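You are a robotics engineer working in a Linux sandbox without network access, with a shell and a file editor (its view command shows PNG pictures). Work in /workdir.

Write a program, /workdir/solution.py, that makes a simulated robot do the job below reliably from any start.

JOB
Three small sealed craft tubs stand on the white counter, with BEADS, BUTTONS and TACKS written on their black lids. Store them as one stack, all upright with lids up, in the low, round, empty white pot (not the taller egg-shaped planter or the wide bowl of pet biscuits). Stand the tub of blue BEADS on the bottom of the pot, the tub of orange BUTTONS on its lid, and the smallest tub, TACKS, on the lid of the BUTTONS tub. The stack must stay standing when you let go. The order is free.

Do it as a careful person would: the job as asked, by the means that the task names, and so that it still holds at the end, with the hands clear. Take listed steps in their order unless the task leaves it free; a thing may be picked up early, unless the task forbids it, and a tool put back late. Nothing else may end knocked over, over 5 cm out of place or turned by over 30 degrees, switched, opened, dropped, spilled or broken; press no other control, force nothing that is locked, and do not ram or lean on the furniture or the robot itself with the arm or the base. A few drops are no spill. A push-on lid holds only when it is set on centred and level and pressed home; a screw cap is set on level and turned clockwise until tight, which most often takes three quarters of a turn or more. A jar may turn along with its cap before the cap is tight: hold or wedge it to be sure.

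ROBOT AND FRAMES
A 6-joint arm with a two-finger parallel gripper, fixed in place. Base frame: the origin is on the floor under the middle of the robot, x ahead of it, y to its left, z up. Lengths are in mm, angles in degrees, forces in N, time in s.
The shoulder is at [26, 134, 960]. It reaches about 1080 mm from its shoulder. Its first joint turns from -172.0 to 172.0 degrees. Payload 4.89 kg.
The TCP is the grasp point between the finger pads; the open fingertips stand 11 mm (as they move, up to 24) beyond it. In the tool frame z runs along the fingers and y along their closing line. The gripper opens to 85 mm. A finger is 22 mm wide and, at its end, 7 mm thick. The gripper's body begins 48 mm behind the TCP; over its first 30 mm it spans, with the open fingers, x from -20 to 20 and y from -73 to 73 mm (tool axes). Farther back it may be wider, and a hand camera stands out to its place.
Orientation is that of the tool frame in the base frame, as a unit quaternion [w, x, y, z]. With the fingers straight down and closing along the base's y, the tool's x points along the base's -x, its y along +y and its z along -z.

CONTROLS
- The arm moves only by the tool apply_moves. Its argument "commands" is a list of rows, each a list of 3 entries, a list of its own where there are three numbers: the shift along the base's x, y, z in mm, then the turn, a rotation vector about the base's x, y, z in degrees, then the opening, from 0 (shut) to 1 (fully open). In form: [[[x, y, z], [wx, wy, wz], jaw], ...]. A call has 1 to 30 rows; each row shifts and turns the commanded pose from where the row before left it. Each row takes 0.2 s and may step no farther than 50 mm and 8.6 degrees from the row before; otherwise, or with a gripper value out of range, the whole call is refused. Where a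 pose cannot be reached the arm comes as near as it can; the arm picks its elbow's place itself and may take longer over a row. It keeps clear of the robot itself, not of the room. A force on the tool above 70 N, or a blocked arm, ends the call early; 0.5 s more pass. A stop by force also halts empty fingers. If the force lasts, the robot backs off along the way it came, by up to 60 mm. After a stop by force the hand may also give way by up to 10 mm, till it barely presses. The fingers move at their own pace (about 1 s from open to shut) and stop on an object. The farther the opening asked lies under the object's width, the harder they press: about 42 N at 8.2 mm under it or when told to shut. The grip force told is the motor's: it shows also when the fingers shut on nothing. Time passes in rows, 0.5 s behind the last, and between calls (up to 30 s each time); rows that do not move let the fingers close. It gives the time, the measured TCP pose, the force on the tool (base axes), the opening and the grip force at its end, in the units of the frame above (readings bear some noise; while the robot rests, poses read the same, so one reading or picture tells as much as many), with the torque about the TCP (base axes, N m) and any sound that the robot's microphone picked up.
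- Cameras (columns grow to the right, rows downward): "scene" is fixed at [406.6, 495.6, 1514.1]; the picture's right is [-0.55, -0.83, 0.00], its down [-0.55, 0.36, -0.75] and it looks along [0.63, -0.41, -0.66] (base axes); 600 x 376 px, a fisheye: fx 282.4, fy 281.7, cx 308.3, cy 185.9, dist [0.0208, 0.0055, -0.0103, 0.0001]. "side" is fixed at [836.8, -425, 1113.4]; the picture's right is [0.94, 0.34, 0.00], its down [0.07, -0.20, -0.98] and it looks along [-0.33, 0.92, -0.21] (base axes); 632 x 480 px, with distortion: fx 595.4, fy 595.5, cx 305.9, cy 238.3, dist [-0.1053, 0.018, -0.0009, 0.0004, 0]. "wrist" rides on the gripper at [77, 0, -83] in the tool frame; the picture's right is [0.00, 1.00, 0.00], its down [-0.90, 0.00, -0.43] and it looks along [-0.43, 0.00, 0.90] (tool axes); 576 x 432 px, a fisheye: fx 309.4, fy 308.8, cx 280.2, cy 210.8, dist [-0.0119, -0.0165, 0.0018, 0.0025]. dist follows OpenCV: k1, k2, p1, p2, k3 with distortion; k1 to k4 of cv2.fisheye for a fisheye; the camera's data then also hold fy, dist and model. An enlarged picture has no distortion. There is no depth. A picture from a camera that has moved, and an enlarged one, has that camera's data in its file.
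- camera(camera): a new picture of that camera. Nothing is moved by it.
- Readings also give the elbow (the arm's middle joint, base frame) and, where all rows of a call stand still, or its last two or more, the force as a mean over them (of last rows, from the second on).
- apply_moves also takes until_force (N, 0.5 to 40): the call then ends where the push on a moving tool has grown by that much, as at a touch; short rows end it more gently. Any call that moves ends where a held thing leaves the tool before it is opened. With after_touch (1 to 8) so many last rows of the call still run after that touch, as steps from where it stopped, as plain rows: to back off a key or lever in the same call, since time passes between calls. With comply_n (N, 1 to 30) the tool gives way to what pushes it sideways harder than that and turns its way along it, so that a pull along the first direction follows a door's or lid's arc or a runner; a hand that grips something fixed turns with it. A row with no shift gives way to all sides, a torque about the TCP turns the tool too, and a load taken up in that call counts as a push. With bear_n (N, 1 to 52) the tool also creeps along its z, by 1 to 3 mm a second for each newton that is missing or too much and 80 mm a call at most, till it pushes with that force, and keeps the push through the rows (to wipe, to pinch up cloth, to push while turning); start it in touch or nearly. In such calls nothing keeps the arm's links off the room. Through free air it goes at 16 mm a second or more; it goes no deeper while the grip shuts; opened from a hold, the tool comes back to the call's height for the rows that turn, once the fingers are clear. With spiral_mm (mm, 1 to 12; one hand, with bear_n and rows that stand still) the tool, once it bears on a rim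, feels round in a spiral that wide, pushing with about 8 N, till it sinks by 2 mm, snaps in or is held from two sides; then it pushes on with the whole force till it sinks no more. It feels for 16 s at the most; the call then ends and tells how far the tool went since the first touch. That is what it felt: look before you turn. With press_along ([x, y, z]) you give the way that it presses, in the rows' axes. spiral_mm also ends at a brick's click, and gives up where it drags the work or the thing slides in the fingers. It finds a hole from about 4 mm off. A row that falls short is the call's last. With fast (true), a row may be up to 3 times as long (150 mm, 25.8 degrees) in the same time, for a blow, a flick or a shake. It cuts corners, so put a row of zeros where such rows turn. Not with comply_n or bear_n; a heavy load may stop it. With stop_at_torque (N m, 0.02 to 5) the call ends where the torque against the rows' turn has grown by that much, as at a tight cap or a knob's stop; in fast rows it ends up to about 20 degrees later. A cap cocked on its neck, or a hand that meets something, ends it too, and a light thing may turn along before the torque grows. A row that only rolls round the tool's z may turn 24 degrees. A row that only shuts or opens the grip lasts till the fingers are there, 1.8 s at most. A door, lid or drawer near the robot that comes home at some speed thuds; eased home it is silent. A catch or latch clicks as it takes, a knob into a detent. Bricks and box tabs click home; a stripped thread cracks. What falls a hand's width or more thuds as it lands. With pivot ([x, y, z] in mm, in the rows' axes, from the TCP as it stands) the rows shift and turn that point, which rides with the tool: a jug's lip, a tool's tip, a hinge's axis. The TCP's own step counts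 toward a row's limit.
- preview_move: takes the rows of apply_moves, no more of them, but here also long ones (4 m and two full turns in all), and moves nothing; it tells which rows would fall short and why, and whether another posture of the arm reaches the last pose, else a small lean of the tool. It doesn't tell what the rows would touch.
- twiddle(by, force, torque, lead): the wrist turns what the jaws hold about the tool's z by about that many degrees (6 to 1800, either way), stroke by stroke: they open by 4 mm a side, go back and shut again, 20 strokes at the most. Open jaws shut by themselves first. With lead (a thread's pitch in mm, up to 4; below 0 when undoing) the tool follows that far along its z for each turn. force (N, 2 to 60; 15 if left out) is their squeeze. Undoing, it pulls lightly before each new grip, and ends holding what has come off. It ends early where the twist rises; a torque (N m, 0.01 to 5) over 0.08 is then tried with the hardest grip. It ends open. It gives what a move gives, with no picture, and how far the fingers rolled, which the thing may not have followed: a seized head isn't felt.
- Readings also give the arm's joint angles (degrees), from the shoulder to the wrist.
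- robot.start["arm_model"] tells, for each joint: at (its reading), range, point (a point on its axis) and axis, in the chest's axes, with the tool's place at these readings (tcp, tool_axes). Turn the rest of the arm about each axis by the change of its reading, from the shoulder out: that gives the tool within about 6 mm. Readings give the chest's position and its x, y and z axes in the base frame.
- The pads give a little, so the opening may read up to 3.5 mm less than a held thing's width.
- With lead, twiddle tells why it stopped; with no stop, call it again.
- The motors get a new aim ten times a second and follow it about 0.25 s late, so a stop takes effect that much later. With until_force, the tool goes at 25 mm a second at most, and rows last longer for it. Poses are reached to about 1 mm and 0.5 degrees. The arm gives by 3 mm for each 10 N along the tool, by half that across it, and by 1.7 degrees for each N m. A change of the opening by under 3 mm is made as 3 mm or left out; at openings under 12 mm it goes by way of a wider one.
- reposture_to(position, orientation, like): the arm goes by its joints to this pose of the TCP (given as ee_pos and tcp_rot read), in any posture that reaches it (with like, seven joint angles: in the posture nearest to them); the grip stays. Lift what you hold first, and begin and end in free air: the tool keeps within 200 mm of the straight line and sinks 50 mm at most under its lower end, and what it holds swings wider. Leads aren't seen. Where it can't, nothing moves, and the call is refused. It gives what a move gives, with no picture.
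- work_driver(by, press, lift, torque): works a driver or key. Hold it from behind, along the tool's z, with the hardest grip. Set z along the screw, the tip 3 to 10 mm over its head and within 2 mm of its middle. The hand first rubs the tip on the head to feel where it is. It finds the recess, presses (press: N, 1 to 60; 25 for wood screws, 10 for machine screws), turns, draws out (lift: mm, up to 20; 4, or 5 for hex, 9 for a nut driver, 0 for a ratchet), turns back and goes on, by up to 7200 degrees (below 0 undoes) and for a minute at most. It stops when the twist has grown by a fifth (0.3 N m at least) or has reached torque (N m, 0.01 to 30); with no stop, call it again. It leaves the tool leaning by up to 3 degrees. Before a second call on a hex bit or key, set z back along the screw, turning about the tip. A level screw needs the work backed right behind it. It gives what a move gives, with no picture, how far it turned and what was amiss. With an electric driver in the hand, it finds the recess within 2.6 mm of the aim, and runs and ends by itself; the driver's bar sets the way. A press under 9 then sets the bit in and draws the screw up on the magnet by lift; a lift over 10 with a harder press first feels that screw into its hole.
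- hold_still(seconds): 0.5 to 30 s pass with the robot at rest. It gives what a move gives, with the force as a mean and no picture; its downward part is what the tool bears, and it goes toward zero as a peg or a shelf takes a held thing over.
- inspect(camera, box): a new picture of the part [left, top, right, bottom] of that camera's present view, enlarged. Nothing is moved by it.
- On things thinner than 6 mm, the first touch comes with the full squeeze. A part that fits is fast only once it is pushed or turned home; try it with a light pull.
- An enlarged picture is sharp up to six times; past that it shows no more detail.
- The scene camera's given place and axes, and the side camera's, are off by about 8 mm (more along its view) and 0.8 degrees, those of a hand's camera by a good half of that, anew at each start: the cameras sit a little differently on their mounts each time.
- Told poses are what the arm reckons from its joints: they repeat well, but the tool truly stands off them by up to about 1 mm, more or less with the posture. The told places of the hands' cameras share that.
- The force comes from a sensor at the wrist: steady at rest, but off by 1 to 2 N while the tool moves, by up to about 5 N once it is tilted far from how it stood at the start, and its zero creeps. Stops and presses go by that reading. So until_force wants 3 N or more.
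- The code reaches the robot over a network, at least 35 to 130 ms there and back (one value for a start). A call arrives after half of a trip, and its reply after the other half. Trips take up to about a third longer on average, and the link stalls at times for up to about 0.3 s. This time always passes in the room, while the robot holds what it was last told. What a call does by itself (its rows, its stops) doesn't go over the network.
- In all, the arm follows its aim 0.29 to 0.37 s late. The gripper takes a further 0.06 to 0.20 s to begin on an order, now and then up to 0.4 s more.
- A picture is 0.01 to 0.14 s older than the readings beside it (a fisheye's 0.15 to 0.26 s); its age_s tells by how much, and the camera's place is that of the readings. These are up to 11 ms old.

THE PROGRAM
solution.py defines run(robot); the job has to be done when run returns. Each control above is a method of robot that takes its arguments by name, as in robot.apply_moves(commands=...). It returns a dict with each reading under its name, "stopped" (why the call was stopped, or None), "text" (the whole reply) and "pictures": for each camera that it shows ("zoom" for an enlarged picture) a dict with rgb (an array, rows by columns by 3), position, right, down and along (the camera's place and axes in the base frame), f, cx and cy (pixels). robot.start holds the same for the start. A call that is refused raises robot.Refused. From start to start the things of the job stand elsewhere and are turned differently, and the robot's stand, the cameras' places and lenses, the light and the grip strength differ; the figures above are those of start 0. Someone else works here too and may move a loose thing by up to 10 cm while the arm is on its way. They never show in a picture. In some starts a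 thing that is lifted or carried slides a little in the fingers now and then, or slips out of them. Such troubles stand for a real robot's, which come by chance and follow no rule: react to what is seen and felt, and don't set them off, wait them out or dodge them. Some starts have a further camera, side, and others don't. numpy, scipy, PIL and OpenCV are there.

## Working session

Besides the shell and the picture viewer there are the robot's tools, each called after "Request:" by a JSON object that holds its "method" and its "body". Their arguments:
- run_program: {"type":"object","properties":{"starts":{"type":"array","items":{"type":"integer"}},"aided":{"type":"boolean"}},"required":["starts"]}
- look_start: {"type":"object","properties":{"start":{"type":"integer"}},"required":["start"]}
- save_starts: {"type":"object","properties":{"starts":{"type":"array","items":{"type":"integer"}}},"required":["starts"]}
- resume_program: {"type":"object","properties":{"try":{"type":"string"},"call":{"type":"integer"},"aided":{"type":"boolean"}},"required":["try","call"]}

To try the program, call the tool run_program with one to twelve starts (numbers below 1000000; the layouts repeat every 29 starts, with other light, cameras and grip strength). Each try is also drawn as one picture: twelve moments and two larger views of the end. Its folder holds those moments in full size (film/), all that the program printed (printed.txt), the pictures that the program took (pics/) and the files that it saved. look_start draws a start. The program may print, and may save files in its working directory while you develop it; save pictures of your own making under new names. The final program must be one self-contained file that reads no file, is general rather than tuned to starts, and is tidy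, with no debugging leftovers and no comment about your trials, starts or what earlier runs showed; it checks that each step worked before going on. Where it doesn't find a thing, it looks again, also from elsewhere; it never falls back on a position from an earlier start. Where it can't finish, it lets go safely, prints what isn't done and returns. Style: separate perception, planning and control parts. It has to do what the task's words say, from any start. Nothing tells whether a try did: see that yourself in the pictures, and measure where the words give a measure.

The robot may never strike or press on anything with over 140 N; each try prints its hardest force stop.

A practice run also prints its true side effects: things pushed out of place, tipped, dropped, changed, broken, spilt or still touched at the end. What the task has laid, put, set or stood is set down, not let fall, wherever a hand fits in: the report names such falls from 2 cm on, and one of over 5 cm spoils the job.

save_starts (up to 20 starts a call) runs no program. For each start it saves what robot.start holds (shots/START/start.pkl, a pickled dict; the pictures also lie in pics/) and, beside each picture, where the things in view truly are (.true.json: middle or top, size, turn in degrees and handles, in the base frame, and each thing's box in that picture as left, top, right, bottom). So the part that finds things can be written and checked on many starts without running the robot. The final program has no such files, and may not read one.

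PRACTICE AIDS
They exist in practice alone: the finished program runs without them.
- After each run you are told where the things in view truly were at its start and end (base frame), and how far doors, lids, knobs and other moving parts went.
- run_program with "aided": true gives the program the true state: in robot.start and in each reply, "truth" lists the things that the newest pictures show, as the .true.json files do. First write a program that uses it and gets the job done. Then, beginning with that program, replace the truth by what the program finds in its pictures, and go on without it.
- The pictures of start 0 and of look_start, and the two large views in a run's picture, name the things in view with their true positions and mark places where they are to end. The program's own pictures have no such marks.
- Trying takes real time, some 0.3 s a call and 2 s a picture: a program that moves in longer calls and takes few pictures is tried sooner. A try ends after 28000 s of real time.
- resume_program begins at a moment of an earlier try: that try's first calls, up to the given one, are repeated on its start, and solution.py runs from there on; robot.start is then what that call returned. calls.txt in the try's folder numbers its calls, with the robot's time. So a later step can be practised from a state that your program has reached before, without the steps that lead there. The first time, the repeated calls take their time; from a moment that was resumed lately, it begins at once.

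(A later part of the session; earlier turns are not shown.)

```bash
cd /workdir && ls && wc -l parts/*.py && cat parts/30_plan.py
```

```text
base.py
build.sh
chk.py
dev.py
dev_topple.py
dev_wrap.py
ev.py
lay.py
ml.py
mont.py
mounts.pkl
mounts7.pkl
ms.py
old
ov.py
parts
pics
runs
s10.pkl
shots
solution.py
start0
sub.py
summ.py
t10.py
t11.py
t12.py
t13.py
t14.py
t15.py
t16.py
t17.py
t18.py
t19.py
t2.py
t20.py
t21.py
t22.py
t23.py
t24.py
t25.py
t26.py
t3.py
t4.py
t5.py
t6.py
t7.py
t8.py
t9.py
t_lab.py
   72 parts/00_head.py
  137 parts/10_things.py
  124 parts/20_view.py
  183 parts/22_lids.py
  203 parts/24_scene.py
  260 parts/30_plan.py
   24 parts/32_views.py
   86 parts/50_ctrl.py
  282 parts/60_job.py
 1371 total


# --------------------------------------------------------------------------------------------
# Planning
# --------------------------------------------------------------------------------------------

SURVEY_HEIGHT = 240.0                           # above the arm's base
SEARCH_ARCS = ((620, 40), (780, 45), (480, 70))  # radius, and sweep to either side
CAMERA_SEAT = np.array([77.0, 0.0, -83.0])      # in the tool frame
CAMERA_SLANT = 25.5                             # from the fingers' line
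MOST_LEAN = 60.0                                # of the hand, when it stands a tub up


def ball_row(a, b, radius, count):
    return np.c_[np.linspace(a, b, count), np.full(count, float(radius))]


def hand_balls(opening):
    """The hand as balls (x, y, z, radius) in the tool frame."""
    half, tip = opening / 2, fingertip_reach(opening)
    rows = [ball_row([0, 0, -122], [0, 0, -245], 43, 6),            # coupling and last joint
            ball_row([0, -18, -72], [0, 18, -72], 25, 3),           # palm
            ball_row([45, 0, -122], [68, 0, -110], 12, 3),          # camera bracket
            ball_row([79, -5, -101], [79, 5, -101], 20, 2),         # camera
            ball_row([-45, 0, -97], [-45, 0, -112], 18, 2)]         # plug box
    for side in (-1, 1):
        for x in (-5, 5):
            rows.append(ball_row([x, side * (half + 5), tip - 6],
                                 [x, side * (half + 7), tip - 42], 7, 6))
        for x in (-9, 0, 9):
            rows.append(ball_row([x, side * (half + 16), tip - 50],
                                 [x, side * (half + 26), tip - 52], 7, 2))
            rows.append(ball_row([x, side * (half + 27), tip - 60],
                                 [x, side * 62, tip - 102], 7, 6))
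    return np.vstack(rows)


class Kinematics:
    """Closed-form reach and link places of the arm, sized from its model."""

    def __init__(self, start):
        model = start["arm_model"]
        points = np.array(model["point"]) + start["chest position"]
        tcp = np.array(model["tcp"]) + start["chest position"]
        side, along_tool = np.array(model["axis"][1]), np.array(model["axis"][6])

        def span(a, b):
            return np.linalg.norm((b - a) - ((b - a) @ side) * side)

        self.base = points[0]
        self.upper_arm, self.forearm = span(points[1], points[3]), span(points[3], points[4])
        self.offset = (points[5] - points[0]) @ side
        self.tool_length = (tcp - points[5]) @ along_tool
        self.wrist_link = np.linalg.norm(tcp - self.tool_length * along_tool - points[5])

    def azimuth(self, point):
        return bearing(np.asarray(point)[..., :2] - self.base[:2])

    def joints(self, poses):
        """Places of the wrist's three joints and the elbow; reach to spare; the hand's roll."""
        axes = tool_axes(poses)
        third = poses[..., :3] - self.tool_length * axes[..., 2]
        radius = np.linalg.norm((third - self.base)[..., :2], axis=-1)
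        swing = self.azimuth(third) - np.degrees(np.arcsin(np.clip(self.offset / radius, -1, 1)))
        side = np.cross(UP, direction(swing))
        back = unit(np.cross(side, axes[..., 2]))
        second = third + self.wrist_link * back
        first = second - self.offset * side
        out = first - self.base
        length = np.linalg.norm(out, axis=-1, keepdims=True)
        along = (self.upper_arm ** 2 - self.forearm ** 2 + length ** 2) / (2 * length)
        rise = np.sqrt(np.maximum(self.upper_arm ** 2 - along ** 2, 0))
        elbow = self.base + along * unit(out) + rise * np.cross(unit(out), side)
        spare = self.upper_arm + self.forearm - 3 - length[..., 0]
        roll = np.degrees(np.arctan2((axes[..., 0] * side).sum(-1), (axes[..., 0] * back).sum(-1)))
        return (third, second, first, elbow), spare, roll

    def reachable(self, poses):
        _, spare, roll = self.joints(np.asarray(poses, float))
        return (spare >= 0) & (np.abs(roll) < 168)

    def drawn_in(self, poses):
        """The poses, each moved towards the robot as far as it takes to be in reach."""
        poses = np.array(poses, float)
        for _ in range(8):
            lack = np.clip(-self.joints(poses)[1], 0, 100)
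            lack = np.where(lack > 0, lack + 0.5, 0)
            poses[..., :3] -= lack[..., None] * direction(self.azimuth(poses))
        return poses

    def arm_balls(self, poses):
        third, second, first, elbow = self.joints(poses)[0]
        beyond = first + 0.12 * (first - second)
        links = [(third, second, 4), (second, beyond, 6), (first, elbow, 12)]
        centres = np.concatenate([np.linspace(a, b, n, axis=-2) for a, b, n in links], -2)
        return centres, np.full(centres.shape[-2], 50.0)


class Space:
    """Distances between the robot and a cloud of obstacle points over the counter."""

    def __init__(self, kinematics, points, counter):
        self.kinematics, self.counter = kinematics, counter
        self.tree = cKDTree(points)

    def clearance(self, poses, opening, load=None):
        """Least gap at each pose; `load` holds the balls of a carried thing."""
        poses = np.atleast_2d(np.asarray(poses, float))
        balls = hand_balls(opening)
        hand_count = len(balls)
        if load is not None:
            balls = np.vstack([balls, load])
        hand = np.einsum("nij,mj->nmi", tool_axes(poses), balls[:, :3]) + poses[:, None, :3]
        arm, arm_radii = self.kinematics.arm_balls(poses)
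        gaps = self.tree.query(np.concatenate([hand, arm], 1), distance_upper_bound=110)[0]
        gaps = np.minimum(gaps, 110) - np.r_[balls[:, 3], arm_radii]
        over_counter = hand[:, :hand_count, 2] - balls[:hand_count, 3] - self.counter
        return np.minimum(gaps.min(1), 3 * over_counter.min(1))


def between(a, b, step=12.0):
    """Poses from a to b, about `step` mm of hand travel apart."""
    length = max(np.linalg.norm(b[:3] - a[:3]), 2.5 * np.abs(b[3:] - a[3:]).max())
    return np.linspace(a, b, int(length / step) + 2)


def raised(kinematics, pose, height):
    """The way up from a pose to a height, bending towards the robot where reach ends."""
    top = shifted(pose, [0, 0, max(height - pose[2], 0)])
    return kinematics.drawn_in(between(pose, top))


def plan_route(space, start, goal, opening, load=None, margin=30.0):
    """The lowest up-across-down way that keeps the margin, else the one with most room."""
    kinematics = space.kinematics
    needed = min(margin, space.clearance([start, goal], opening, load).min() - 1)
    best, best_gap = None, -np.inf
    for height in max(start[2], goal[2]) + np.arange(0, 400, 25):
        up, down = raised(kinematics, start, height), raised(kinematics, goal, height)
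        across = kinematics.drawn_in(between(up[-1], down[-1]))
        way = np.vstack([up, across, down[::-1]])
        if not kinematics.reachable(way[1:]).all():
            continue
        gap = min(space.clearance(way, opening, load).min() - needed,
                  space.clearance(across, opening, load).min() - margin)
        if gap >= 0:
            return way
        if gap > best_gap + 1:
            best, best_gap = way, gap
    if best is None or space.clearance(best, opening, load).min() < min(needed, 2):
        return None
    return best


def load_balls(held):
    """A tub in the tool frame as balls."""
    rings = [held.ring(depth, 6, 12) for depth in np.linspace(5, held.kind.height - 5, 5)]
    return np.c_[np.vstack(rings), np.full(60, 7.0)]


def grip_point(tub):
    """Where the TCP goes to take a tub by its lid end.

    The lowest tub is held by its very top, so that the knuckles stay out of the pot.
    """
    if tub.lying:
        return tub.top - 8 * tub.axis + (32 - tub.kind.radius) * UP
    return tub.top + tub.axis * (3.0 if tub.kind is STACK[0] else -6.0)


def best_pose(space, poses, costs, opening, enough=25.0):
    """Of the poses that can be entered from above, the one with most room for its cost."""
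    kinematics = space.kinematics
    usable = kinematics.reachable(poses) & kinematics.reachable(shifted(poses, 15 * UP))
    if not usable.any():
        return None, -np.inf
    poses, costs = poses[usable], costs[usable]
    gaps = np.min([space.clearance(kinematics.drawn_in(shifted(poses, lift * UP)), opening)
                   for lift in (0, 35, 70)], 0)
    best = (np.minimum(gaps, enough) + 4 * np.minimum(gaps - 7, 0) - costs).argmax()
    return poses[best], gaps[best]


def upright_grasps(tub, azimuth, fineness, setbacks):
    """Poses round an upright tub, and their costs; repeated setbacks favour other sides."""
    favourite, insistence = ((0, 0.02) if setbacks < 2 else
                             ((60, -60, 120, -120, 0)[(setbacks - 2) % 5], 0.08))
    turns, tilts = np.mgrid[-170:171:fineness, -51:58:3.0].reshape(2, -1)
    poses = np.c_[np.tile(grip_point(tub), (len(turns), 1)), azimuth + turns, tilts]
    return poses, (0.3 * np.abs(tilts) + 0.4 * np.maximum(tilts - 24, 0) +
                   insistence * np.abs(turns - favourite))


def lying_grasps(tub, azimuth):
    """Poses across a lying tub, and their costs.

    A slant from the lid's side lets the hand stand it up; any other only lays it better.
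    """
    turns, tilts = np.mgrid[0:181:180, -48:49:3.0].reshape(2, -1)
    poses = np.c_[np.tile(grip_point(tub), (len(turns), 1)),
                  azimuth + wrap(bearing(tub.axis) + turns - azimuth), tilts]
    leans = np.degrees(np.arccos(-tool_axes(poses)[..., 2] @ tub.axis))
    costs = np.where(leans < MOST_LEAN, 0.3 * np.abs(leans - 45), 20 + 0.2 * np.abs(tilts))
    clear_cut = np.abs(leans - MOST_LEAN) > 7
    return poses[clear_cut], costs[clear_cut] - 0.02 * tilts[clear_cut]


def plan_grasp(space, tub, setbacks):
    """The pose and opening with which to take a tub, and the room that is left.

    Where room or reach is short it searches finer with a narrower hand, and at last lets a
    leaning hand stop short and take the tub nearer its fingertips.
    """
    azimuth, plans = space.kinematics.azimuth(tub.top), []
    for play, fineness, enough, short in ((20, 10.0, 25, 0), (10, 5.0, 15, 0), (10, 5.0, 15, 18)):
        poses, costs = (lying_grasps(tub, azimuth) if tub.lying else
                        upright_grasps(tub, azimuth, fineness, setbacks))
        if not tub.lying:
            poses[:, :2] -= short * tool_axes(poses)[:, :2, 2]
        opening = 2 * tub.kind.radius + play
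        pose, room = best_pose(space, poses, costs, opening, enough)
        plans.append((pose, opening, room))
        if room > (10 if len(plans) == 1 else 5):
            break
    return max(plans, key=lambda plan: plan[2])


def resting_pose(held, spot, heading):
    """The pose that stands the held tub on a spot, or lays it there if it is held crosswise."""
    tilt = np.degrees(np.arctan2(-held.axis[0], -held.axis[2]))
    pose = np.r_[spot, heading, tilt - 90 * np.sign(tilt) * (abs(tilt) > MOST_LEAN)]
    return shifted(pose, -held.transformed(tool_axes(pose), 0).foot)


def plan_placing(space, held, spot):
    """The pose in which to set the held tub down, and the room that it leaves the hand.

    A tub that has to be laid is turned with its lid to the robot.
    """
    azimuth, turns = space.kinematics.azimuth(spot), np.arange(-150, 151, 10.0)
    poses = np.array([resting_pose(held, spot, azimuth + turn) for turn in turns])
    costs = 0.03 * np.abs(turns) + 15 * tool_axes(poses) @ held.axis @ direction(azimuth)
    return best_pose(space, poses, costs, 2 * held.kind.radius)


def plan_parking(space, scene, held, origin):
    """A free spot of counter from which the held tub can be taken upright; else its origin."""
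    ground = scene.ground()
    spots = Grid(ground.min(0), ground.max(0) + 1, 20.0).at(scene.counter).reshape(-1, 3)
    ground = cv2.convexHull(ground[:, :2].astype(np.float32))
    spots = spots[[cv2.pointPolygonTest(ground, (x, y), True) > -10 for x, y, _ in spots]]
    room = space.tree.query(spots + 10 * UP)[0] - held.kind.radius
    upright = np.c_[spots + held.kind.height * UP, space.kinematics.azimuth(spots), 0 * room]
    merit = np.minimum(np.minimum(room, space.clearance(upright, FULL_OPEN)), 45) - \
        0.03 * level_distance(spots, origin)
    usable = (room > 20) & space.kinematics.reachable(shifted(upright, 50 * UP))
    for spot in spots[usable][np.argsort(-merit[usable])][:25]:
        if plan_placing(space, held, spot)[1] > 12:
            return spot
    return origin
```

```bash
cd /workdir && cat parts/60_job.py && cat runs/016_start108/printed.txt
```

```text
class Stacker:
    """Carries out the job, checking each step by sight or touch."""

    MOST_MOVES = 30
    MOST_IN_VAIN = 8            # attempts in a row that get hold of nothing

    def __init__(self, robot):
        self.arm = Arm(robot)
        self.kinematics = self.arm.kinematics
        self.survey_level = self.kinematics.base[2] + SURVEY_HEIGHT
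        self.mount = np.zeros(6)    # correction of the hand camera's seat
        self.scene = None
        self.held = None            # the tub in the hand, in the tool frame
        self.load_seen = False      # whether the last look could measure that tub
        self.setbacks = dict.fromkeys(STACK, 0)
        self.in_vain = 0

    # ---- looking

    def look(self):
        picture = self.arm.picture()
        return View(picture, self.arm.position, self.arm.axes, self.arm.opening, self.mount)

    def tour(self, poses):
        """Views from a row of high poses, beginning at its nearer end."""
        ends = [len(between(self.arm.pose, pose)) for pose in poses[[0, -1]]]
        views = []
        for pose in poses if ends[0] <= ends[1] else poses[::-1]:
            self.move(self.kinematics.drawn_in(between(self.arm.pose, pose)), step=45)
            views.append(self.look())
        return views

    def survey(self):
        """Finds the pot, the tubs and what is in the way; looks from more places as needed."""
        self.move(raised(self.kinematics, self.arm.pose, self.survey_level))
        self.arm.set_opening(FULL_OPEN)
        views, missing = [], "the tubs"
        places = [self.scene.pot, *(t.top for t in self.scene.tubs.values())] if self.scene else []
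        for radius, sweep in SEARCH_ARCS:
            if views or not places:
                views += self.tour(arc_poses(self.kinematics, radius, sweep))
                places += [tub.top for tub in find_lids(views, 12.0, 0.5)]
            if not places:
                continue
            focus = (np.min(places, 0) + np.max(places, 0)) / 2
            views += self.tour(orbit_poses(self.kinematics, focus))
            if self.scene is None:
                self.mount = calibrate_mount(views)
            lids = find_lids(views)
            if not lids and self.scene is None:
                continue
            counter = self.scene.counter if self.scene else counter_height(lids)
            pot = find_vessel(views, POT, focus, 550, counter)
            if pot is None:
                missing = "the pot"
                continue
            tubs = with_toppled(place_tubs(lids, counter, pot), views, focus, counter)
            missing = " and ".join(kind.name for kind in STACK if kind not in tubs)
            if not missing:
                fixtures = {**(self.scene.fixtures if self.scene else {}),
                            **find_fixtures(views, focus, counter)}
                self.scene = map_scene(views, counter, pot, tubs, fixtures)
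                return
            places.append(pot)
        raise Impasse(f"could not find {missing}")

    def look_at_load(self):
        """Measures the held tub anew.  Returns the view, with that tub masked out."""
        view = self.look()
        self.check_grip()
        tub = fit_held(view, self.load)
        self.load_seen = tub is not None
        self.hold(tub or self.load)
        view.hide(self.load.surface())
        return view

    def look_at_seat(self, view):
        """Measures anew the pot and the lid on which the held tub belongs; tells if it could."""
        scene = self.scene
        pot = find_vessel([view], POT, scene.pot, 120, scene.counter, 0.4)
        if pot is not None:
            scene.move_pot(pot)
        below = scene.below(self.held.kind)
        if below is None:
            return pot is not None
        below = find_near(view, below, 20)
        if below is not None:
            scene.tubs[below.kind] = below
        return below is not None

    # ---- moving

    @property
    def load(self):
        return self.held.transformed(self.arm.axes, self.arm.position)

    def hold(self, tub):
        self.held = tub.transformed(self.arm.axes.T, -self.arm.axes.T @ self.arm.position)

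    def check_grip(self):
        if self.held and self.arm.opening < self.held.kind.radius:
            name, self.held = self.held.kind.name, None
            raise Trouble(f"{name} slipped out of the fingers")

    def space(self, without=None):
        return Space(self.kinematics, self.scene.points(without), self.scene.counter)

    def move(self, way, **options):
        stopped = self.arm.follow(way, **options)
        if stopped:
            self.arm.rest()
        self.check_grip()
        if stopped:
            raise Trouble(f"the hand met something ({stopped})")

    def rise(self, lift, step=15.0):
        self.move(raised(self.kinematics, self.arm.pose, self.arm.position[2] + lift), step=step)

    def travel(self, goal):
        """Goes to a pose, or as near to it as the arm reaches, clear of all that is known."""
        way = plan_route(self.space(self.held and self.held.kind), self.arm.pose,
                         self.kinematics.drawn_in(goal), self.arm.opening,
                         self.held and load_balls(self.held))
        if way is None:
            raise Trouble("there is no free way")
        self.move(way)

    # ---- the steps

    def pick(self, kind):
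        """Closes in on a tub, looking again on the way, and lifts it."""
        tub = self.scene.tubs[kind]
        grasp, opening, room = plan_grasp(self.space(kind), tub, self.setbacks[kind])
        if room < -3:
            raise Trouble(f"there is no room to take {kind.name}")
        self.arm.set_opening(opening)
        self.travel(shifted(grasp, 100 * UP))
        last_look = 35 + max(grasp[4] - 35, 0)      # a leaning camera needs height to see the lid
        for lift, pace in ((last_look, dict(step=20)), (0, dict(step=10, until_force=8))):
            tub = find_near(self.look(), tub, 9)
            if tub is None:
                raise Trouble(f"{kind.name} is not where it was")
            grasp = shifted(grasp, grip_point(tub) - grip_point(self.scene.tubs[kind]))
            self.scene.tubs[kind] = tub
            self.move(self.kinematics.drawn_in([shifted(grasp, lift * UP)]), **pace)
        self.arm.set_opening(0)
        if abs(self.arm.opening - 2 * kind.radius + 2) > 5:
            self.arm.set_opening(opening)
            raise Trouble(f"the fingers did not close on {kind.name}")
        self.hold(tub)
        self.in_vain = 0
        self.rise(30)
        self.look_at_load()

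    def aim(self, heading):
        """Brings the held tub over its seat, as both are seen now, and down to just above it.

        Returns False if the seat has moved, so that the placing has to be planned anew.
        """
        kind, scene = self.held.kind, self.scene
        clear = max(scene.seat(kind)[2] + 40, scene.counter + POT.height + 25)

        def over_seat(height, ahead=0):
            spot = np.r_[scene.seat(kind)[:2], height] + ahead * direction(heading)
            return resting_pose(self.held, spot, heading)

        planned = scene.seat(kind)
        for height, ahead in ((0, 0), (20, 45), (20, -45), (60, 90)):
            self.travel(over_seat(clear + height, ahead))
            if self.look_at_seat(self.look_at_load()):
                break
        else:
            raise Trouble(f"the seat for {kind.name} is not in sight")
        if level_distance(planned, scene.seat(kind)) > 10:
            return False
        self.move([over_seat(clear - 10)], step=10)
        self.move([over_seat(scene.seat(kind)[2] + 14)], step=10, until_force=4)
        pot = find_vessel([self.look_at_load()], POT, scene.pot, 120, scene.counter, 0.4)
        if pot is not None and level_distance(pot, scene.pot) > 6:
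            self.rise(clear - self.load.foot[2])
            scene.move_pot(pot)
            return False
        return True

    def set_down(self, spot):
        """Lowers the held tub till it is felt and seen to rest on a spot, then lets go."""
        kind, heading = self.held.kind, self.arm.pose[3]
        for height, pace in ((8, dict(step=4, until_force=4)), (-7, dict(step=1, until_force=3))):
            pose = resting_pose(self.held, spot + height * UP, heading)
            touched = self.arm.follow([pose], **pace)
            if touched:
                break
        self.look_at_load()
        gap = self.load.foot[2] - spot[2]
        if not -4.5 < gap < (15 if touched and not self.load_seen else 4.5):
            raise Trouble(f"{kind.name} does not come to rest")
        self.scene.tubs[kind] = self.load.shifted(-gap * UP)
        self.held = None
        self.arm.set_opening(self.arm.opening + 9)
        self.rise(40, step=10)
        self.arm.set_opening(FULL_OPEN)
        self.rise(50)
        tub = find_near(self.look(), self.scene.tubs[kind], 15)
        if tub is None:
            raise Trouble(f"{kind.name} is not where it was set down")
        self.scene.tubs[kind] = tub

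    def park(self):
        """Sets the held tub on a free spot of the counter, or else back where it came from."""
        space, origin = self.space(self.held.kind), self.scene.tubs[self.held.kind].foot
        spot = plan_parking(space, self.scene, self.held, origin)
        pose, _ = plan_placing(space, self.held, spot)
        if pose is None:
            raise Trouble(f"there is no free spot for {self.held.kind.name}")
        self.travel(shifted(pose, 70 * UP))
        self.look_at_load()
        self.move([resting_pose(self.held, spot + 14 * UP, pose[3])], step=10, until_force=4)
        self.set_down(spot)

    def store(self, kind):
        """Puts a tub on its seat; parks it instead if it lay, or the grip does not fit the pot."""
        self.pick(kind)
        for _ in range(0 if self.load.lying else 4):
            pose, room = plan_placing(self.space(kind), self.held, self.scene.seat(kind))
            if room < 5:
                break
            if self.aim(pose[3]):
                self.set_down(self.scene.seat(kind))
                return
        self.park()

    def check_stack(self):
        """Draws back and sees that the stack still stands."""
        self.rise(70, step=30)
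        if find_near(self.look(), self.scene.tubs[STACK[-1]], 6) is None:
            raise Trouble("the stack does not stand as it was left")

    def run(self):
        """Stores the lowest tub that is out of place till none is; surveys anew after trouble."""
        stale = True
        for _ in range(self.MOST_MOVES):
            try:
                if self.held:
                    self.park()
                if stale:
                    self.survey()
                    stale = False
                if self.scene.to_do():
                    self.store(self.scene.to_do()[0])
                if not self.scene.to_do():
                    self.check_stack()
                    return
            except Trouble as trouble:
                self.in_vain += 1
                if self.in_vain > self.MOST_IN_VAIN:
                    raise Impasse(trouble) from trouble
                print(f"Trying again: {trouble}.")
                stale = True
                self.setbacks[(self.scene and self.scene.to_do() or STACK)[0]] += 1
        raise Impasse("too many attempts failed")

    def withdraw(self):
        """Lowers whatever is still held until it rests on something, lets go and draws back."""
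        if self.held:
            drop = self.load.foot[2] - self.scene.counter + 5
            self.arm.follow([shifted(self.arm.pose, -drop * UP)], step=4, until_force=3)
            self.arm.set_opening(self.arm.opening + 12)
        self.arm.follow(raised(self.kinematics, self.arm.pose, self.survey_level))


def run(robot):
    stacker = Stacker(robot)
    try:
        stacker.run()
        print("BEADS, BUTTONS and TACKS stand as one stack in the pot.")
    except (Impasse, robot.Refused) as reason:
        stacker.withdraw()
        left = stacker.scene.to_do() if stacker.scene else STACK
        names = ", ".join(kind.name for kind in left or STACK)
        print(f"Not done, or not confirmed: stacking {names} in the pot ({reason}).")
Trying again: BEADS slipped out of the fingers.
Trying again: there is no room to take BEADS.
Trying again: there is no room to take BEADS.
Trying again: there is no room to take BEADS.
Trying again: there is no room to take BEADS.
Trying again: there is no room to take BEADS.
Trying again: there is no room to take BEADS.
Trying again: there is no room to take BEADS.
Not done, or not confirmed: stacking BEADS, BUTTONS, TACKS in the pot (there is no room to take BEADS).
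```

View /workdir/runs/016_start108/film.png

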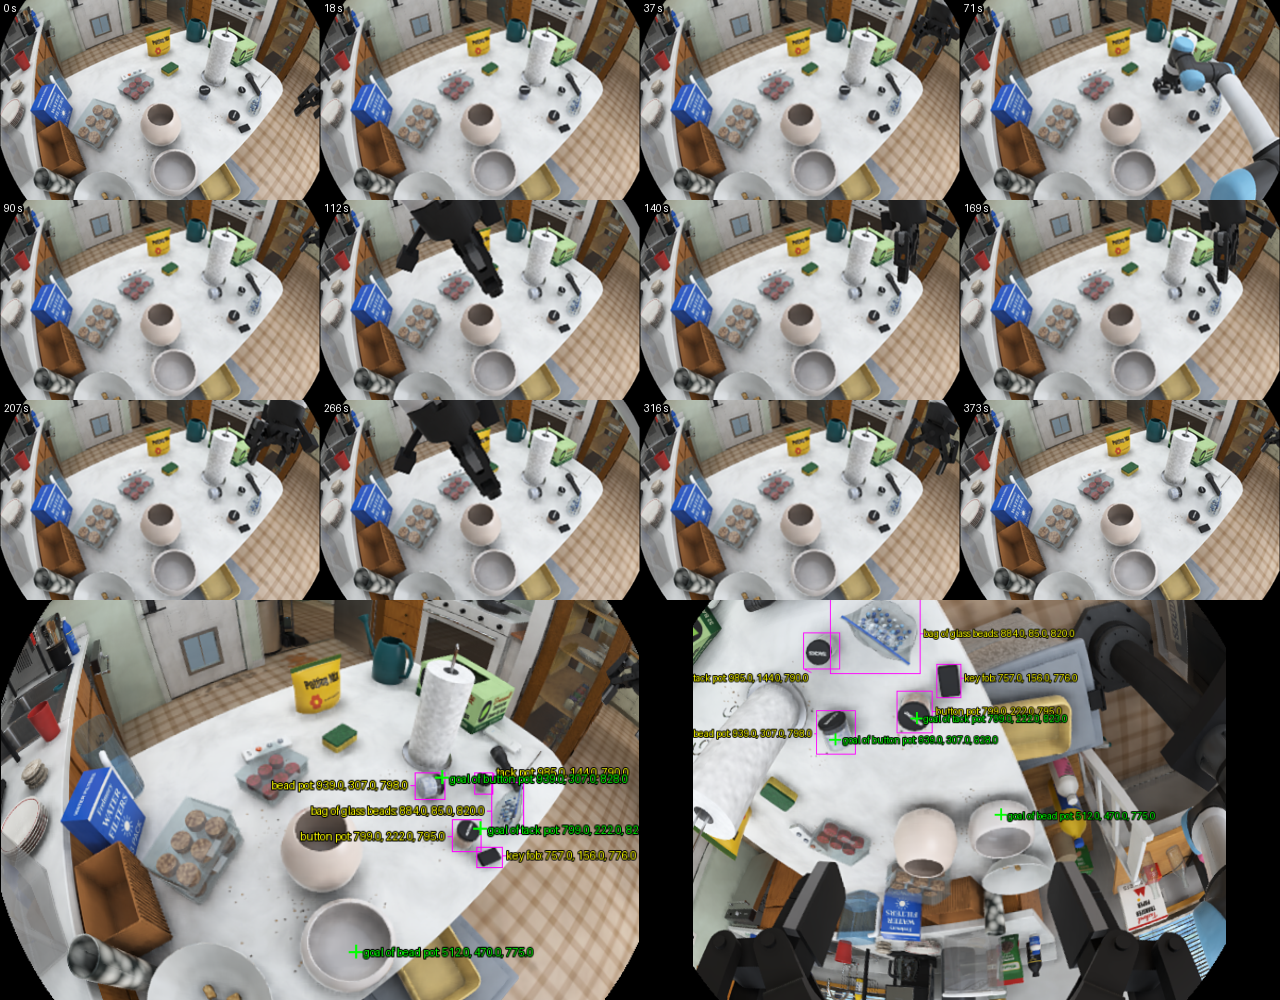

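```bash
cd /workdir && cat runs/016_start108/calls.txt | head -90; cat dev_wrap.py; cat t21.py; cat t17.py; cat build.sh
```

```text
1 1.6 s apply_moves
2 4.1 s apply_moves
3 5.2 s hold_still
4 5.3 s camera
5 7.4 s apply_moves
6 8.5 s hold_still
7 8.6 s camera
8 10.8 s apply_moves
9 11.9 s hold_still
10 12.1 s camera
11 14.2 s apply_moves
12 15.4 s hold_still
13 15.5 s camera
14 17.7 s apply_moves
15 18.8 s hold_still
16 19.0 s camera
17 24.2 s apply_moves
18 25.4 s hold_still
19 25.5 s camera
20 27.9 s apply_moves
21 29.1 s hold_still
22 29.2 s camera
23 31.8 s apply_moves
24 33.0 s hold_still
25 33.1 s camera
26 35.5 s apply_moves
27 36.7 s hold_still
28 36.9 s camera
29 39.1 s apply_moves
30 40.2 s hold_still
31 40.3 s camera
32 42.8 s apply_moves
33 43.9 s hold_still
34 44.0 s camera
35 46.2 s apply_moves
36 47.4 s hold_still
37 47.5 s camera
38 56.8 s apply_moves
39 57.8 s apply_moves
40 63.8 s apply_moves
41 64.9 s hold_still
42 65.0 s camera
43 66.9 s apply_moves
44 68.0 s hold_still
45 68.2 s camera
46 70.5 s apply_moves
47 72.7 s apply_moves
48 73.7 s apply_moves
49 75.3 s apply_moves
50 76.4 s hold_still
51 76.6 s camera
52 79.2 s apply_moves
53 80.3 s hold_still
54 82.9 s apply_moves
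55 85.0 s apply_moves
56 86.0 s apply_moves
57 89.6 s apply_moves
58 90.8 s hold_still
59 90.9 s camera
60 93.1 s apply_moves
61 94.3 s hold_still
62 94.4 s camera
63 97.0 s apply_moves
64 98.2 s hold_still
65 98.3 s camera
66 100.8 s apply_moves
67 102.0 s hold_still
68 102.1 s camera
69 104.3 s apply_moves
70 105.5 s hold_still
71 105.6 s camera
72 108.0 s apply_moves
73 109.2 s hold_still
74 109.3 s camera
75 111.5 s apply_moves
76 112.7 s hold_still
77 112.8 s camera
78 123.8 s apply_moves
79 125.0 s apply_moves
80 126.1 s hold_still
81 126.2 s camera
82 128.6 s apply_moves
83 129.7 s hold_still
84 129.8 s camera
85 132.3 s apply_moves
86 133.5 s hold_still
87 133.6 s camera
88 135.8 s apply_moves
89 137.0 s hold_still
90 137.1 s camera


# ---- DEV
import pickle, time, traceback, functools
_run = run
def run(robot):
    out = open('detail.txt', 'w'); log = []; G = globals(); S = {}
    np.set_printoptions(precision=1, suppress=True, linewidth=200)
    def say(*a): print(f"{S['s'].arm.state['clock']:6.1f}" if S else '', *a, file=out, flush=True)
    def short(x):
        if isinstance(x, Tub): return f"{x.kind.name[:3]}{x.top}" + (f"ax{np.round(x.axis,2).tolist()}" if x.axis[2] < .9995 else '')
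        if isinstance(x, Kind): return x.name
        if isinstance(x, (tuple, list)): return '(' + ', '.join(short(y) for y in x) + ')'
        if isinstance(x, dict): return short(list(x.values()))
        if isinstance(x, float): return f"{x:.2f}"
        if isinstance(x, np.ndarray) and x.size < 8 or x is None or isinstance(x, (bool, np.bool_, int, str)): return str(x)
        return type(x).__name__
    for n in ['find_near', 'fit_held', 'find_vessel', 'find_roll', 'place_tubs', 'calibrate_mount', 'plan_grasp', 'plan_placing', 'plan_parking', 'counter_height', 'find_lids', 'find_lying']:
        if n in G:
            def w(*a, _f=G[n], _n=n, **k):
                r = _f(*a, **k); say('  ', _n, '->', short(r)); return r
            G[n] = w
    tag = ['']
    for n in ['survey', 'pick', 'aim', 'set_down', 'park', 'store', 'stand_up']:
        if hasattr(Stacker, n):
            def w(self, *a, _f=getattr(Stacker, n), _n=n, **k):
                S['s'] = self; say(_n, short(a)); tag[0] = _n
                try: return _f(self, *a, **k)
                except Exception as e: say('!!', _n, repr(e), self.arm.pose, self.arm.opening); raise
            setattr(Stacker, n, w)
    def look(self, _f=Stacker.look):
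        v = _f(self); a = self.arm
        pic = dict(rgb=v.rgb.astype(np.uint8), **{k: x for k, x in P[0].items() if k != 'rgb'})
        log.append(dict(tag=tag[0], pic=pic, p=a.position, R=a.axes, width=a.opening, truth=P[1], clock=a.state['clock'], mount=self.mount))
        if tag[0] != 'survey':
            T = [t for t in P[1] or [] if 'centre' in t and t['name'].endswith(' pot')]
            say(f' look{len(log)-1}', a.pose, 'w', a.opening, 'F', a.state['ft_force'], ' '.join(f"{t['name'][:3]}{np.array(t['centre'])}" + (f"t{t['tilt']}" if t['tilt'] else '') for t in T))
        return v
    Stacker.look = look
    P = [None, None]
    def picture(self):
        self.rest(); r = self.robot.camera(camera='wrist'); P[:] = r['pictures']['wrist'], r.get('truth'); return P[0]
    Arm.picture = picture
    try: _run(robot)
    except Exception: traceback.print_exc(file=out); print(traceback.format_exc()[-400:])
    pickle.dump(log, open('log.pkl', 'wb'))
from t17 import *
import t_lab
st=pickle.load(open('shots/10/start.pkl','rb')); K=Kinematics(st)
def scene_of(d,g=-1):
    V=last_surveys(d)[g][-7:]; lids=find_lids(V); c=769.7
    f=np.mean([t.top for t in lids],0); pot=find_vessel(V,POT,f,550,c); tubs=place_tubs(lids,c,pot)
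    return map_scene(V,c,pot,tubs,find_fixtures(V,f,c))
if __name__=='__main__':
    print(st['arm_model']['range'],st['arm_model']['at'],st['joint angles']); print(K.__dict__)
    S=scene_of('runs/013_start10',2); pickle.dump((S.counter,S.pot,S.fixtures,S.clutter,{k.name:t.top for k,t in S.tubs.items()}),open('s10.pkl','wb'))
    sp=Space(K,S.points(TACKS),S.counter); tub=S.tubs[TACKS]; p=grip_point(tub); az=K.azimuth(p)
    for turn in (0,15,30,45,-15,-30,150,165,180,-165,-150):
        row=[]
        for t in range(36,73,4):
            pose=np.r_[p,az+turn,t if abs(turn)<90 else -t]
            third,second,first,_,sp_=K.joints(pose); spare=K.upper_arm+K.forearm-5-np.linalg.norm(first-K.base)
            row.append(f"{spare:4.0f}/{sp.clearance(pose,56)[0]:3.0f}")
        print(turn,' '.join(row))
from t_lab import *
def last_surveys(d):
    log=pickle.load(open(d+'/log.pkl','rb')); m=log[-1]['mount']; V=views_of(d,None,m); G=[[]]
    for v in V:
        if v.tag=='survey': G[-1].append(v)
        elif G[-1]: G.append([])
    return [g for g in G if g]
if __name__=='__main__':
    _f=fit_lid
    def fit_lid(v,t,*a):
        r=_f(v,t,*a); print('   ',t.top,int(bearing(t.axis)),'->',r[0].middle,round(bearing(r[0].axis),1),round(r[1],2),round(lid_contrast(v,t),2),round(lid_contrast(v,r[0]),2)); return r
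    import t_lab; t_lab.fit_lid=fit_lid
    V=last_surveys('runs/011_start48')[-1]
    for W in (V[:7],):
      for k in STACK[1:]:
        t=time.time(); r=find_lying(W,k,np.array([680,400,770.]),769.); print(k.name,r,time.time()-t)
#!/bin/sh
# build.sh [dev]
cat parts/*.py > solution.py
[ "$1" = dev ] && cat dev_wrap.py >> solution.py
python -m pyflakes solution.py 2>/dev/null; python -c "import ast;ast.parse(open('solution.py').read())"; wc -l solution.py
```

```bash
cd /workdir && cat parts/00_head.py parts/10_things.py parts/32_views.py parts/50_ctrl.py
```

```text
"""Stack the BEADS, BUTTONS and TACKS tubs in the low white pot.

Perception finds the tubs by their lettered black lids, tells them apart by size, and finds the
pot by its mouth, all with the hand camera.  Planning picks grasps and ways that keep the arm
clear of everything seen.  Control carries them out, checks each step, and looks over the whole
counter again whenever a thing is not as expected.

Lengths are in mm and angles in degrees, in the robot's base frame.  A hand pose is the array
[x, y, z, heading, tilt]: the fingers always close along a level line, the hand camera faces
`heading`, and the fingers point `tilt` degrees from straight down towards that heading.
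"""
from dataclasses import dataclass, field

import cv2
import numpy as np
from scipy import ndimage
from scipy.optimize import least_squares
from scipy.spatial import cKDTree
from scipy.spatial.transform import Rotation

UP = np.array([0.0, 0.0, 1.0])
FULL_OPEN = 85.0


def unit(v):
    return v / np.maximum(np.linalg.norm(v, axis=-1, keepdims=True), 1e-9)


def wrap(angle):
    return (angle + 180.0) % 360.0 - 180.0


def direction(heading):
    a = np.radians(heading)
    return np.stack([np.cos(a), np.sin(a), np.zeros_like(a)], -1)


def bearing(v):
    return np.degrees(np.arctan2(v[..., 1], v[..., 0]))


def level_distance(a, b):
    return np.linalg.norm(np.asarray(a)[..., :2] - np.asarray(b)[..., :2], axis=-1)


def tool_axes(pose):
    """Rotation matrices (columns: the tool's x, y, z) of one or many hand poses."""
    pose = np.asarray(pose, float)
    ahead, tilt = direction(pose[..., 3]), np.radians(pose[..., 4:5])
    z = ahead * np.sin(tilt) - UP * np.cos(tilt)
    y = np.cross(UP, ahead)
    return np.stack([np.cross(y, z), y, z], -1)


def shifted(pose, shift):
    return np.asarray(pose, float) + np.r_[shift, 0.0, 0.0]


def fingertip_reach(opening):
    """How far the fingertips stand beyond the TCP."""
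    return float(np.interp(opening, [0, 30, 44, 55, 70, 85], [24, 23.5, 22, 20, 16, 11]))


def lathe(centre, profile, spacing=5.0):
    """Points on the surface made by turning a (radius, height) outline about the vertical."""
    rings = []
    for a, b in zip(profile[:-1], profile[1:]):
        steps = int(np.hypot(a[0] - b[0], a[1] - b[1]) / spacing) + 2
        for radius, height in np.linspace(a, b, steps):
            turns = np.linspace(0, 360, int(2 * np.pi * radius / spacing) + 1, endpoint=False)
            rings.append(radius * direction(turns) + height * UP)
    return np.vstack(rings) + centre


# --------------------------------------------------------------------------------------------
# What the things look like
# --------------------------------------------------------------------------------------------


@dataclass(frozen=True)
class Kind:
    name: str
    radius: float
    height: float


BEADS = Kind("BEADS", 29.0, 60.0)
BUTTONS = Kind("BUTTONS", 29.0, 50.0)
TACKS = Kind("TACKS", 23.0, 40.0)
STACK = (BEADS, BUTTONS, TACKS)


@dataclass
class Tub:
    """A tub's place: the middle of its lid's face, and the way from its base to its lid."""
    kind: Kind
    top: np.ndarray
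    axis: np.ndarray = field(default_factory=UP.copy)

    @property
    def middle(self):
        return self.top - self.axis * self.kind.height / 2

    @property
    def lying(self):
        return abs(self.axis[2]) < 0.7

    @property
    def foot(self):
        """The middle of the part on which it rests."""
        if self.lying:
            return self.middle - (self.kind.radius - 1) * UP
        return self.top - self.axis * self.kind.height

    def ring(self, depth, inset=0.0, count=36):
        """Points round the tub, `depth` below its lid's face and `inset` inside its rim."""
        across = unit(np.cross(self.axis, UP if self.lying else [1.0, 0, 0]))
        spokes = direction(np.arange(count) * 360.0 / count)[:, :2] @ \
            np.array([across, np.cross(self.axis, across)])
        return self.top - depth * self.axis + (self.kind.radius - inset) * spokes

    def lid_rims(self):
        return np.vstack([self.ring(0.7, 0.7), self.ring(9.0, 1.3)])

    def body_rims(self):
        return np.vstack([self.ring(10.0, 2.0), self.ring(self.kind.height, 2.0)])

    def surface(self):
        depths = np.linspace(0, self.kind.height, 13)
        return np.vstack([self.ring(depth) for depth in depths] +
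                         [self.ring(depth, inset, 18) for depth in depths[[0, -1]]
                          for inset in (7, 14, 21)])

    def shifted(self, shift):
        return Tub(self.kind, self.top + shift, self.axis)

    def transformed(self, rotation, shift):
        return Tub(self.kind, rotation @ self.top + shift, rotation @ self.axis)

    def moved(self, motion):
        """The tub after a shift and a turn (six numbers) about its lid's middle."""
        turn = Rotation.from_rotvec(motion[3:], degrees=True)
        return Tub(self.kind, self.top + motion[:3], turn.apply(self.axis))


@dataclass(frozen=True)
class Vessel:
    """A round vessel: its (radius, height) outline, and the inner rim of its mouth."""
    outline: tuple
    mouth_radius: float
    height: float


POT = Vessel(((42, 0), (77, 22), (86, 46), (81, 82), (72, 92), (69, 92), (76, 80), (80, 46),
              (71, 24)), 69.0, 92.0)
PLANTER = Vessel(((45, 0), (75, 25), (82, 73), (65, 135), (48, 150), (0, 150)), 46.5, 150.0)
POT_FLOOR = 5.0
ROLL_RADIUS, ROLL_HEIGHT = 62.0, 288.0          # the paper towels on their stand
ROLL_OUTLINE = ((78, 0), (78, 8), (62, 8), (62, 288), (14, 288), (14, 360))


def seat_level(kind, counter):
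    """The height at which a tub's base belongs."""
    return counter + POT_FLOOR + sum(lower.height for lower in STACK[:STACK.index(kind)])


@dataclass
class Scene:
    """What is known of the counter: its height, and the places of the things on it."""
    counter: float
    pot: np.ndarray
    tubs: dict
    fixtures: dict              # places of other round things, by their outlines
    clutter: np.ndarray         # points on everything else

    def points(self, without=None):
        tubs = [tub.surface() for kind, tub in self.tubs.items() if kind is not without]
        fixtures = [lathe(place, outline) for outline, place in self.fixtures.items()]
        return np.vstack([self.clutter, lathe(self.pot, POT.outline, 4.0), *fixtures, *tubs])

    def ground(self):
        """Spots at which something stands on the counter, which reaches at least that far."""
        return np.array([self.pot, *self.fixtures.values(),
                         *(tub.middle for tub in self.tubs.values())])

    def below(self, kind):
        """The tub on which this one belongs, or None for the lowest."""
        return self.tubs[STACK[STACK.index(kind) - 1]] if kind is not STACK[0] else None

    def seat(self, kind):
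        """Where the middle of a tub's base belongs."""
        return self.below(kind).top if self.below(kind) else self.pot + POT_FLOOR * UP

    def seated(self, kind):
        tub, seat, slack = self.tubs[kind], self.seat(kind), 8 if self.below(kind) else 18
        return (level_distance(tub.foot, seat) < slack and abs(tub.foot[2] - seat[2]) < 6
                and not tub.lying)

    def to_do(self):
        """The tubs from the lowest one that is not in its place."""
        done = next((k for k, kind in enumerate(STACK) if not self.seated(kind)), len(STACK))
        return STACK[done:]

    def move_pot(self, place):
        """Notes the pot's new place, and takes what stands in it along."""
        for kind, tub in self.tubs.items():
            if level_distance(tub.top, self.pot) < POT.mouth_radius:
                self.tubs[kind] = tub.shifted(place - self.pot)
        self.pot = place


def arc_poses(kinematics, radius, sweep):
    """High poses on an arc round the robot, with the camera looking outwards."""
    azimuths = np.linspace(-sweep, sweep, int(radius * sweep / 6000) + 1)
    spots = kinematics.base + radius * direction(azimuths) + SURVEY_HEIGHT * UP
    return np.c_[spots, azimuths, np.full(len(spots), 6.0)]


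def viewpoint(kinematics, focus, height, turn, tilt):
    """A pose at `height` from which the camera has `focus` in the clear, short of the fingers."""
    heading = kinematics.azimuth(focus) + turn
    pose = np.r_[focus[:2], height, heading, tilt]
    camera = pose[:3] + tool_axes(pose) @ CAMERA_SEAT
    sight = (camera[2] - focus[2]) * np.tan(np.radians(CAMERA_SLANT + tilt - 8))
    pose[:2] += (focus - camera - sight * direction(heading))[:2]
    return kinematics.drawn_in(pose)


def orbit_poses(kinematics, focus):
    """High poses round a point, turned and tilted enough to show how the camera is seated."""
    return np.array([viewpoint(kinematics, focus, kinematics.base[2] + SURVEY_HEIGHT, turn, tilt)
                     for turn, tilt in ((85, 22), (85, -12), (30, -22), (-10, -2), (-45, -22),
                                        (-85, -8), (-85, 22))])


# --------------------------------------------------------------------------------------------
# Control
# --------------------------------------------------------------------------------------------


class Trouble(Exception):
    """A step did not go as planned."""


class Impasse(Exception):
    """The job cannot be finished."""


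class Arm:
    """Moves, grips and takes pictures; keeps the latest readings."""

    def __init__(self, robot):
        self.robot, self.state = robot, robot.start
        self.kinematics = Kinematics(robot.start)
        self.asked_opening = FULL_OPEN

    @property
    def position(self):
        return np.array(self.state["ee_pos"], float)

    @property
    def axes(self):
        w, x, y, z = self.state["tcp_rot"]
        return Rotation.from_quat([x, y, z, w]).as_matrix()

    @property
    def pose(self):
        axes, azimuth = self.axes, self.kinematics.azimuth(self.position)
        heading = azimuth + wrap(bearing(axes[:, 1]) - 90 - azimuth)
        tilt = np.degrees(np.arctan2(axes[:, 2] @ direction(heading), -axes[2, 2]))
        return np.r_[self.position, heading, tilt]

    @property
    def opening(self):
        return self.state["width"]

    def _row(self, shift=(0, 0, 0), turn=(0, 0, 0)):
        return [[float(v) for v in shift], [float(v) for v in turn],
                float(np.clip(self.asked_opening / FULL_OPEN, 0, 1))]

    def _send(self, rows, **options):
        for first in range(0, len(rows), 30):
            self.state = self.robot.apply_moves(commands=rows[first:first + 30], **options)
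            if self.state["stopped"]:
                return self.state["stopped"]
        return None

    def follow(self, way, step=30.0, **options):
        """Runs along the poses, easing in and out.  Returns why it stopped early, or None."""
        way = np.vstack([self.pose, way])
        legs = np.diff(way, axis=0)
        lengths = np.maximum(np.linalg.norm(legs[:, :3], axis=1) / step,
                             np.linalg.norm(legs[:, 3:], axis=1) / 7.0)
        run = np.r_[0, np.cumsum(lengths + 1e-6)]
        count = int(np.ceil(run[-1]))
        shares = np.r_[0.4, np.ones(count - 1), 0.6] if count > 1 else np.ones(1)
        marks = np.cumsum(shares) / shares.sum() * run[-1]
        poses = np.stack([np.interp(marks, run, way[:, k]) for k in range(5)], 1)
        rows, position, axes = [], self.position, self.axes
        for pose, next_axes in zip(poses, tool_axes(poses)):
            turn = Rotation.from_matrix(next_axes @ axes.T).as_rotvec(degrees=True)
            parts = int(np.linalg.norm(turn) / 8.5) + 1
            rows += [self._row((pose[:3] - position) / parts, turn / parts)] * parts
            position, axes = pose[:3], next_axes
        return self._send(rows, **options)

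    def set_opening(self, opening):
        if opening == self.asked_opening:
            return
        self.asked_opening = opening
        self._send([self._row()])
        self._send([self._row()])

    def rest(self):
        self.state = self.robot.hold_still(seconds=0.5)

    def picture(self):
        self.rest()
        return self.robot.camera(camera="wrist")["pictures"]["wrist"]
```

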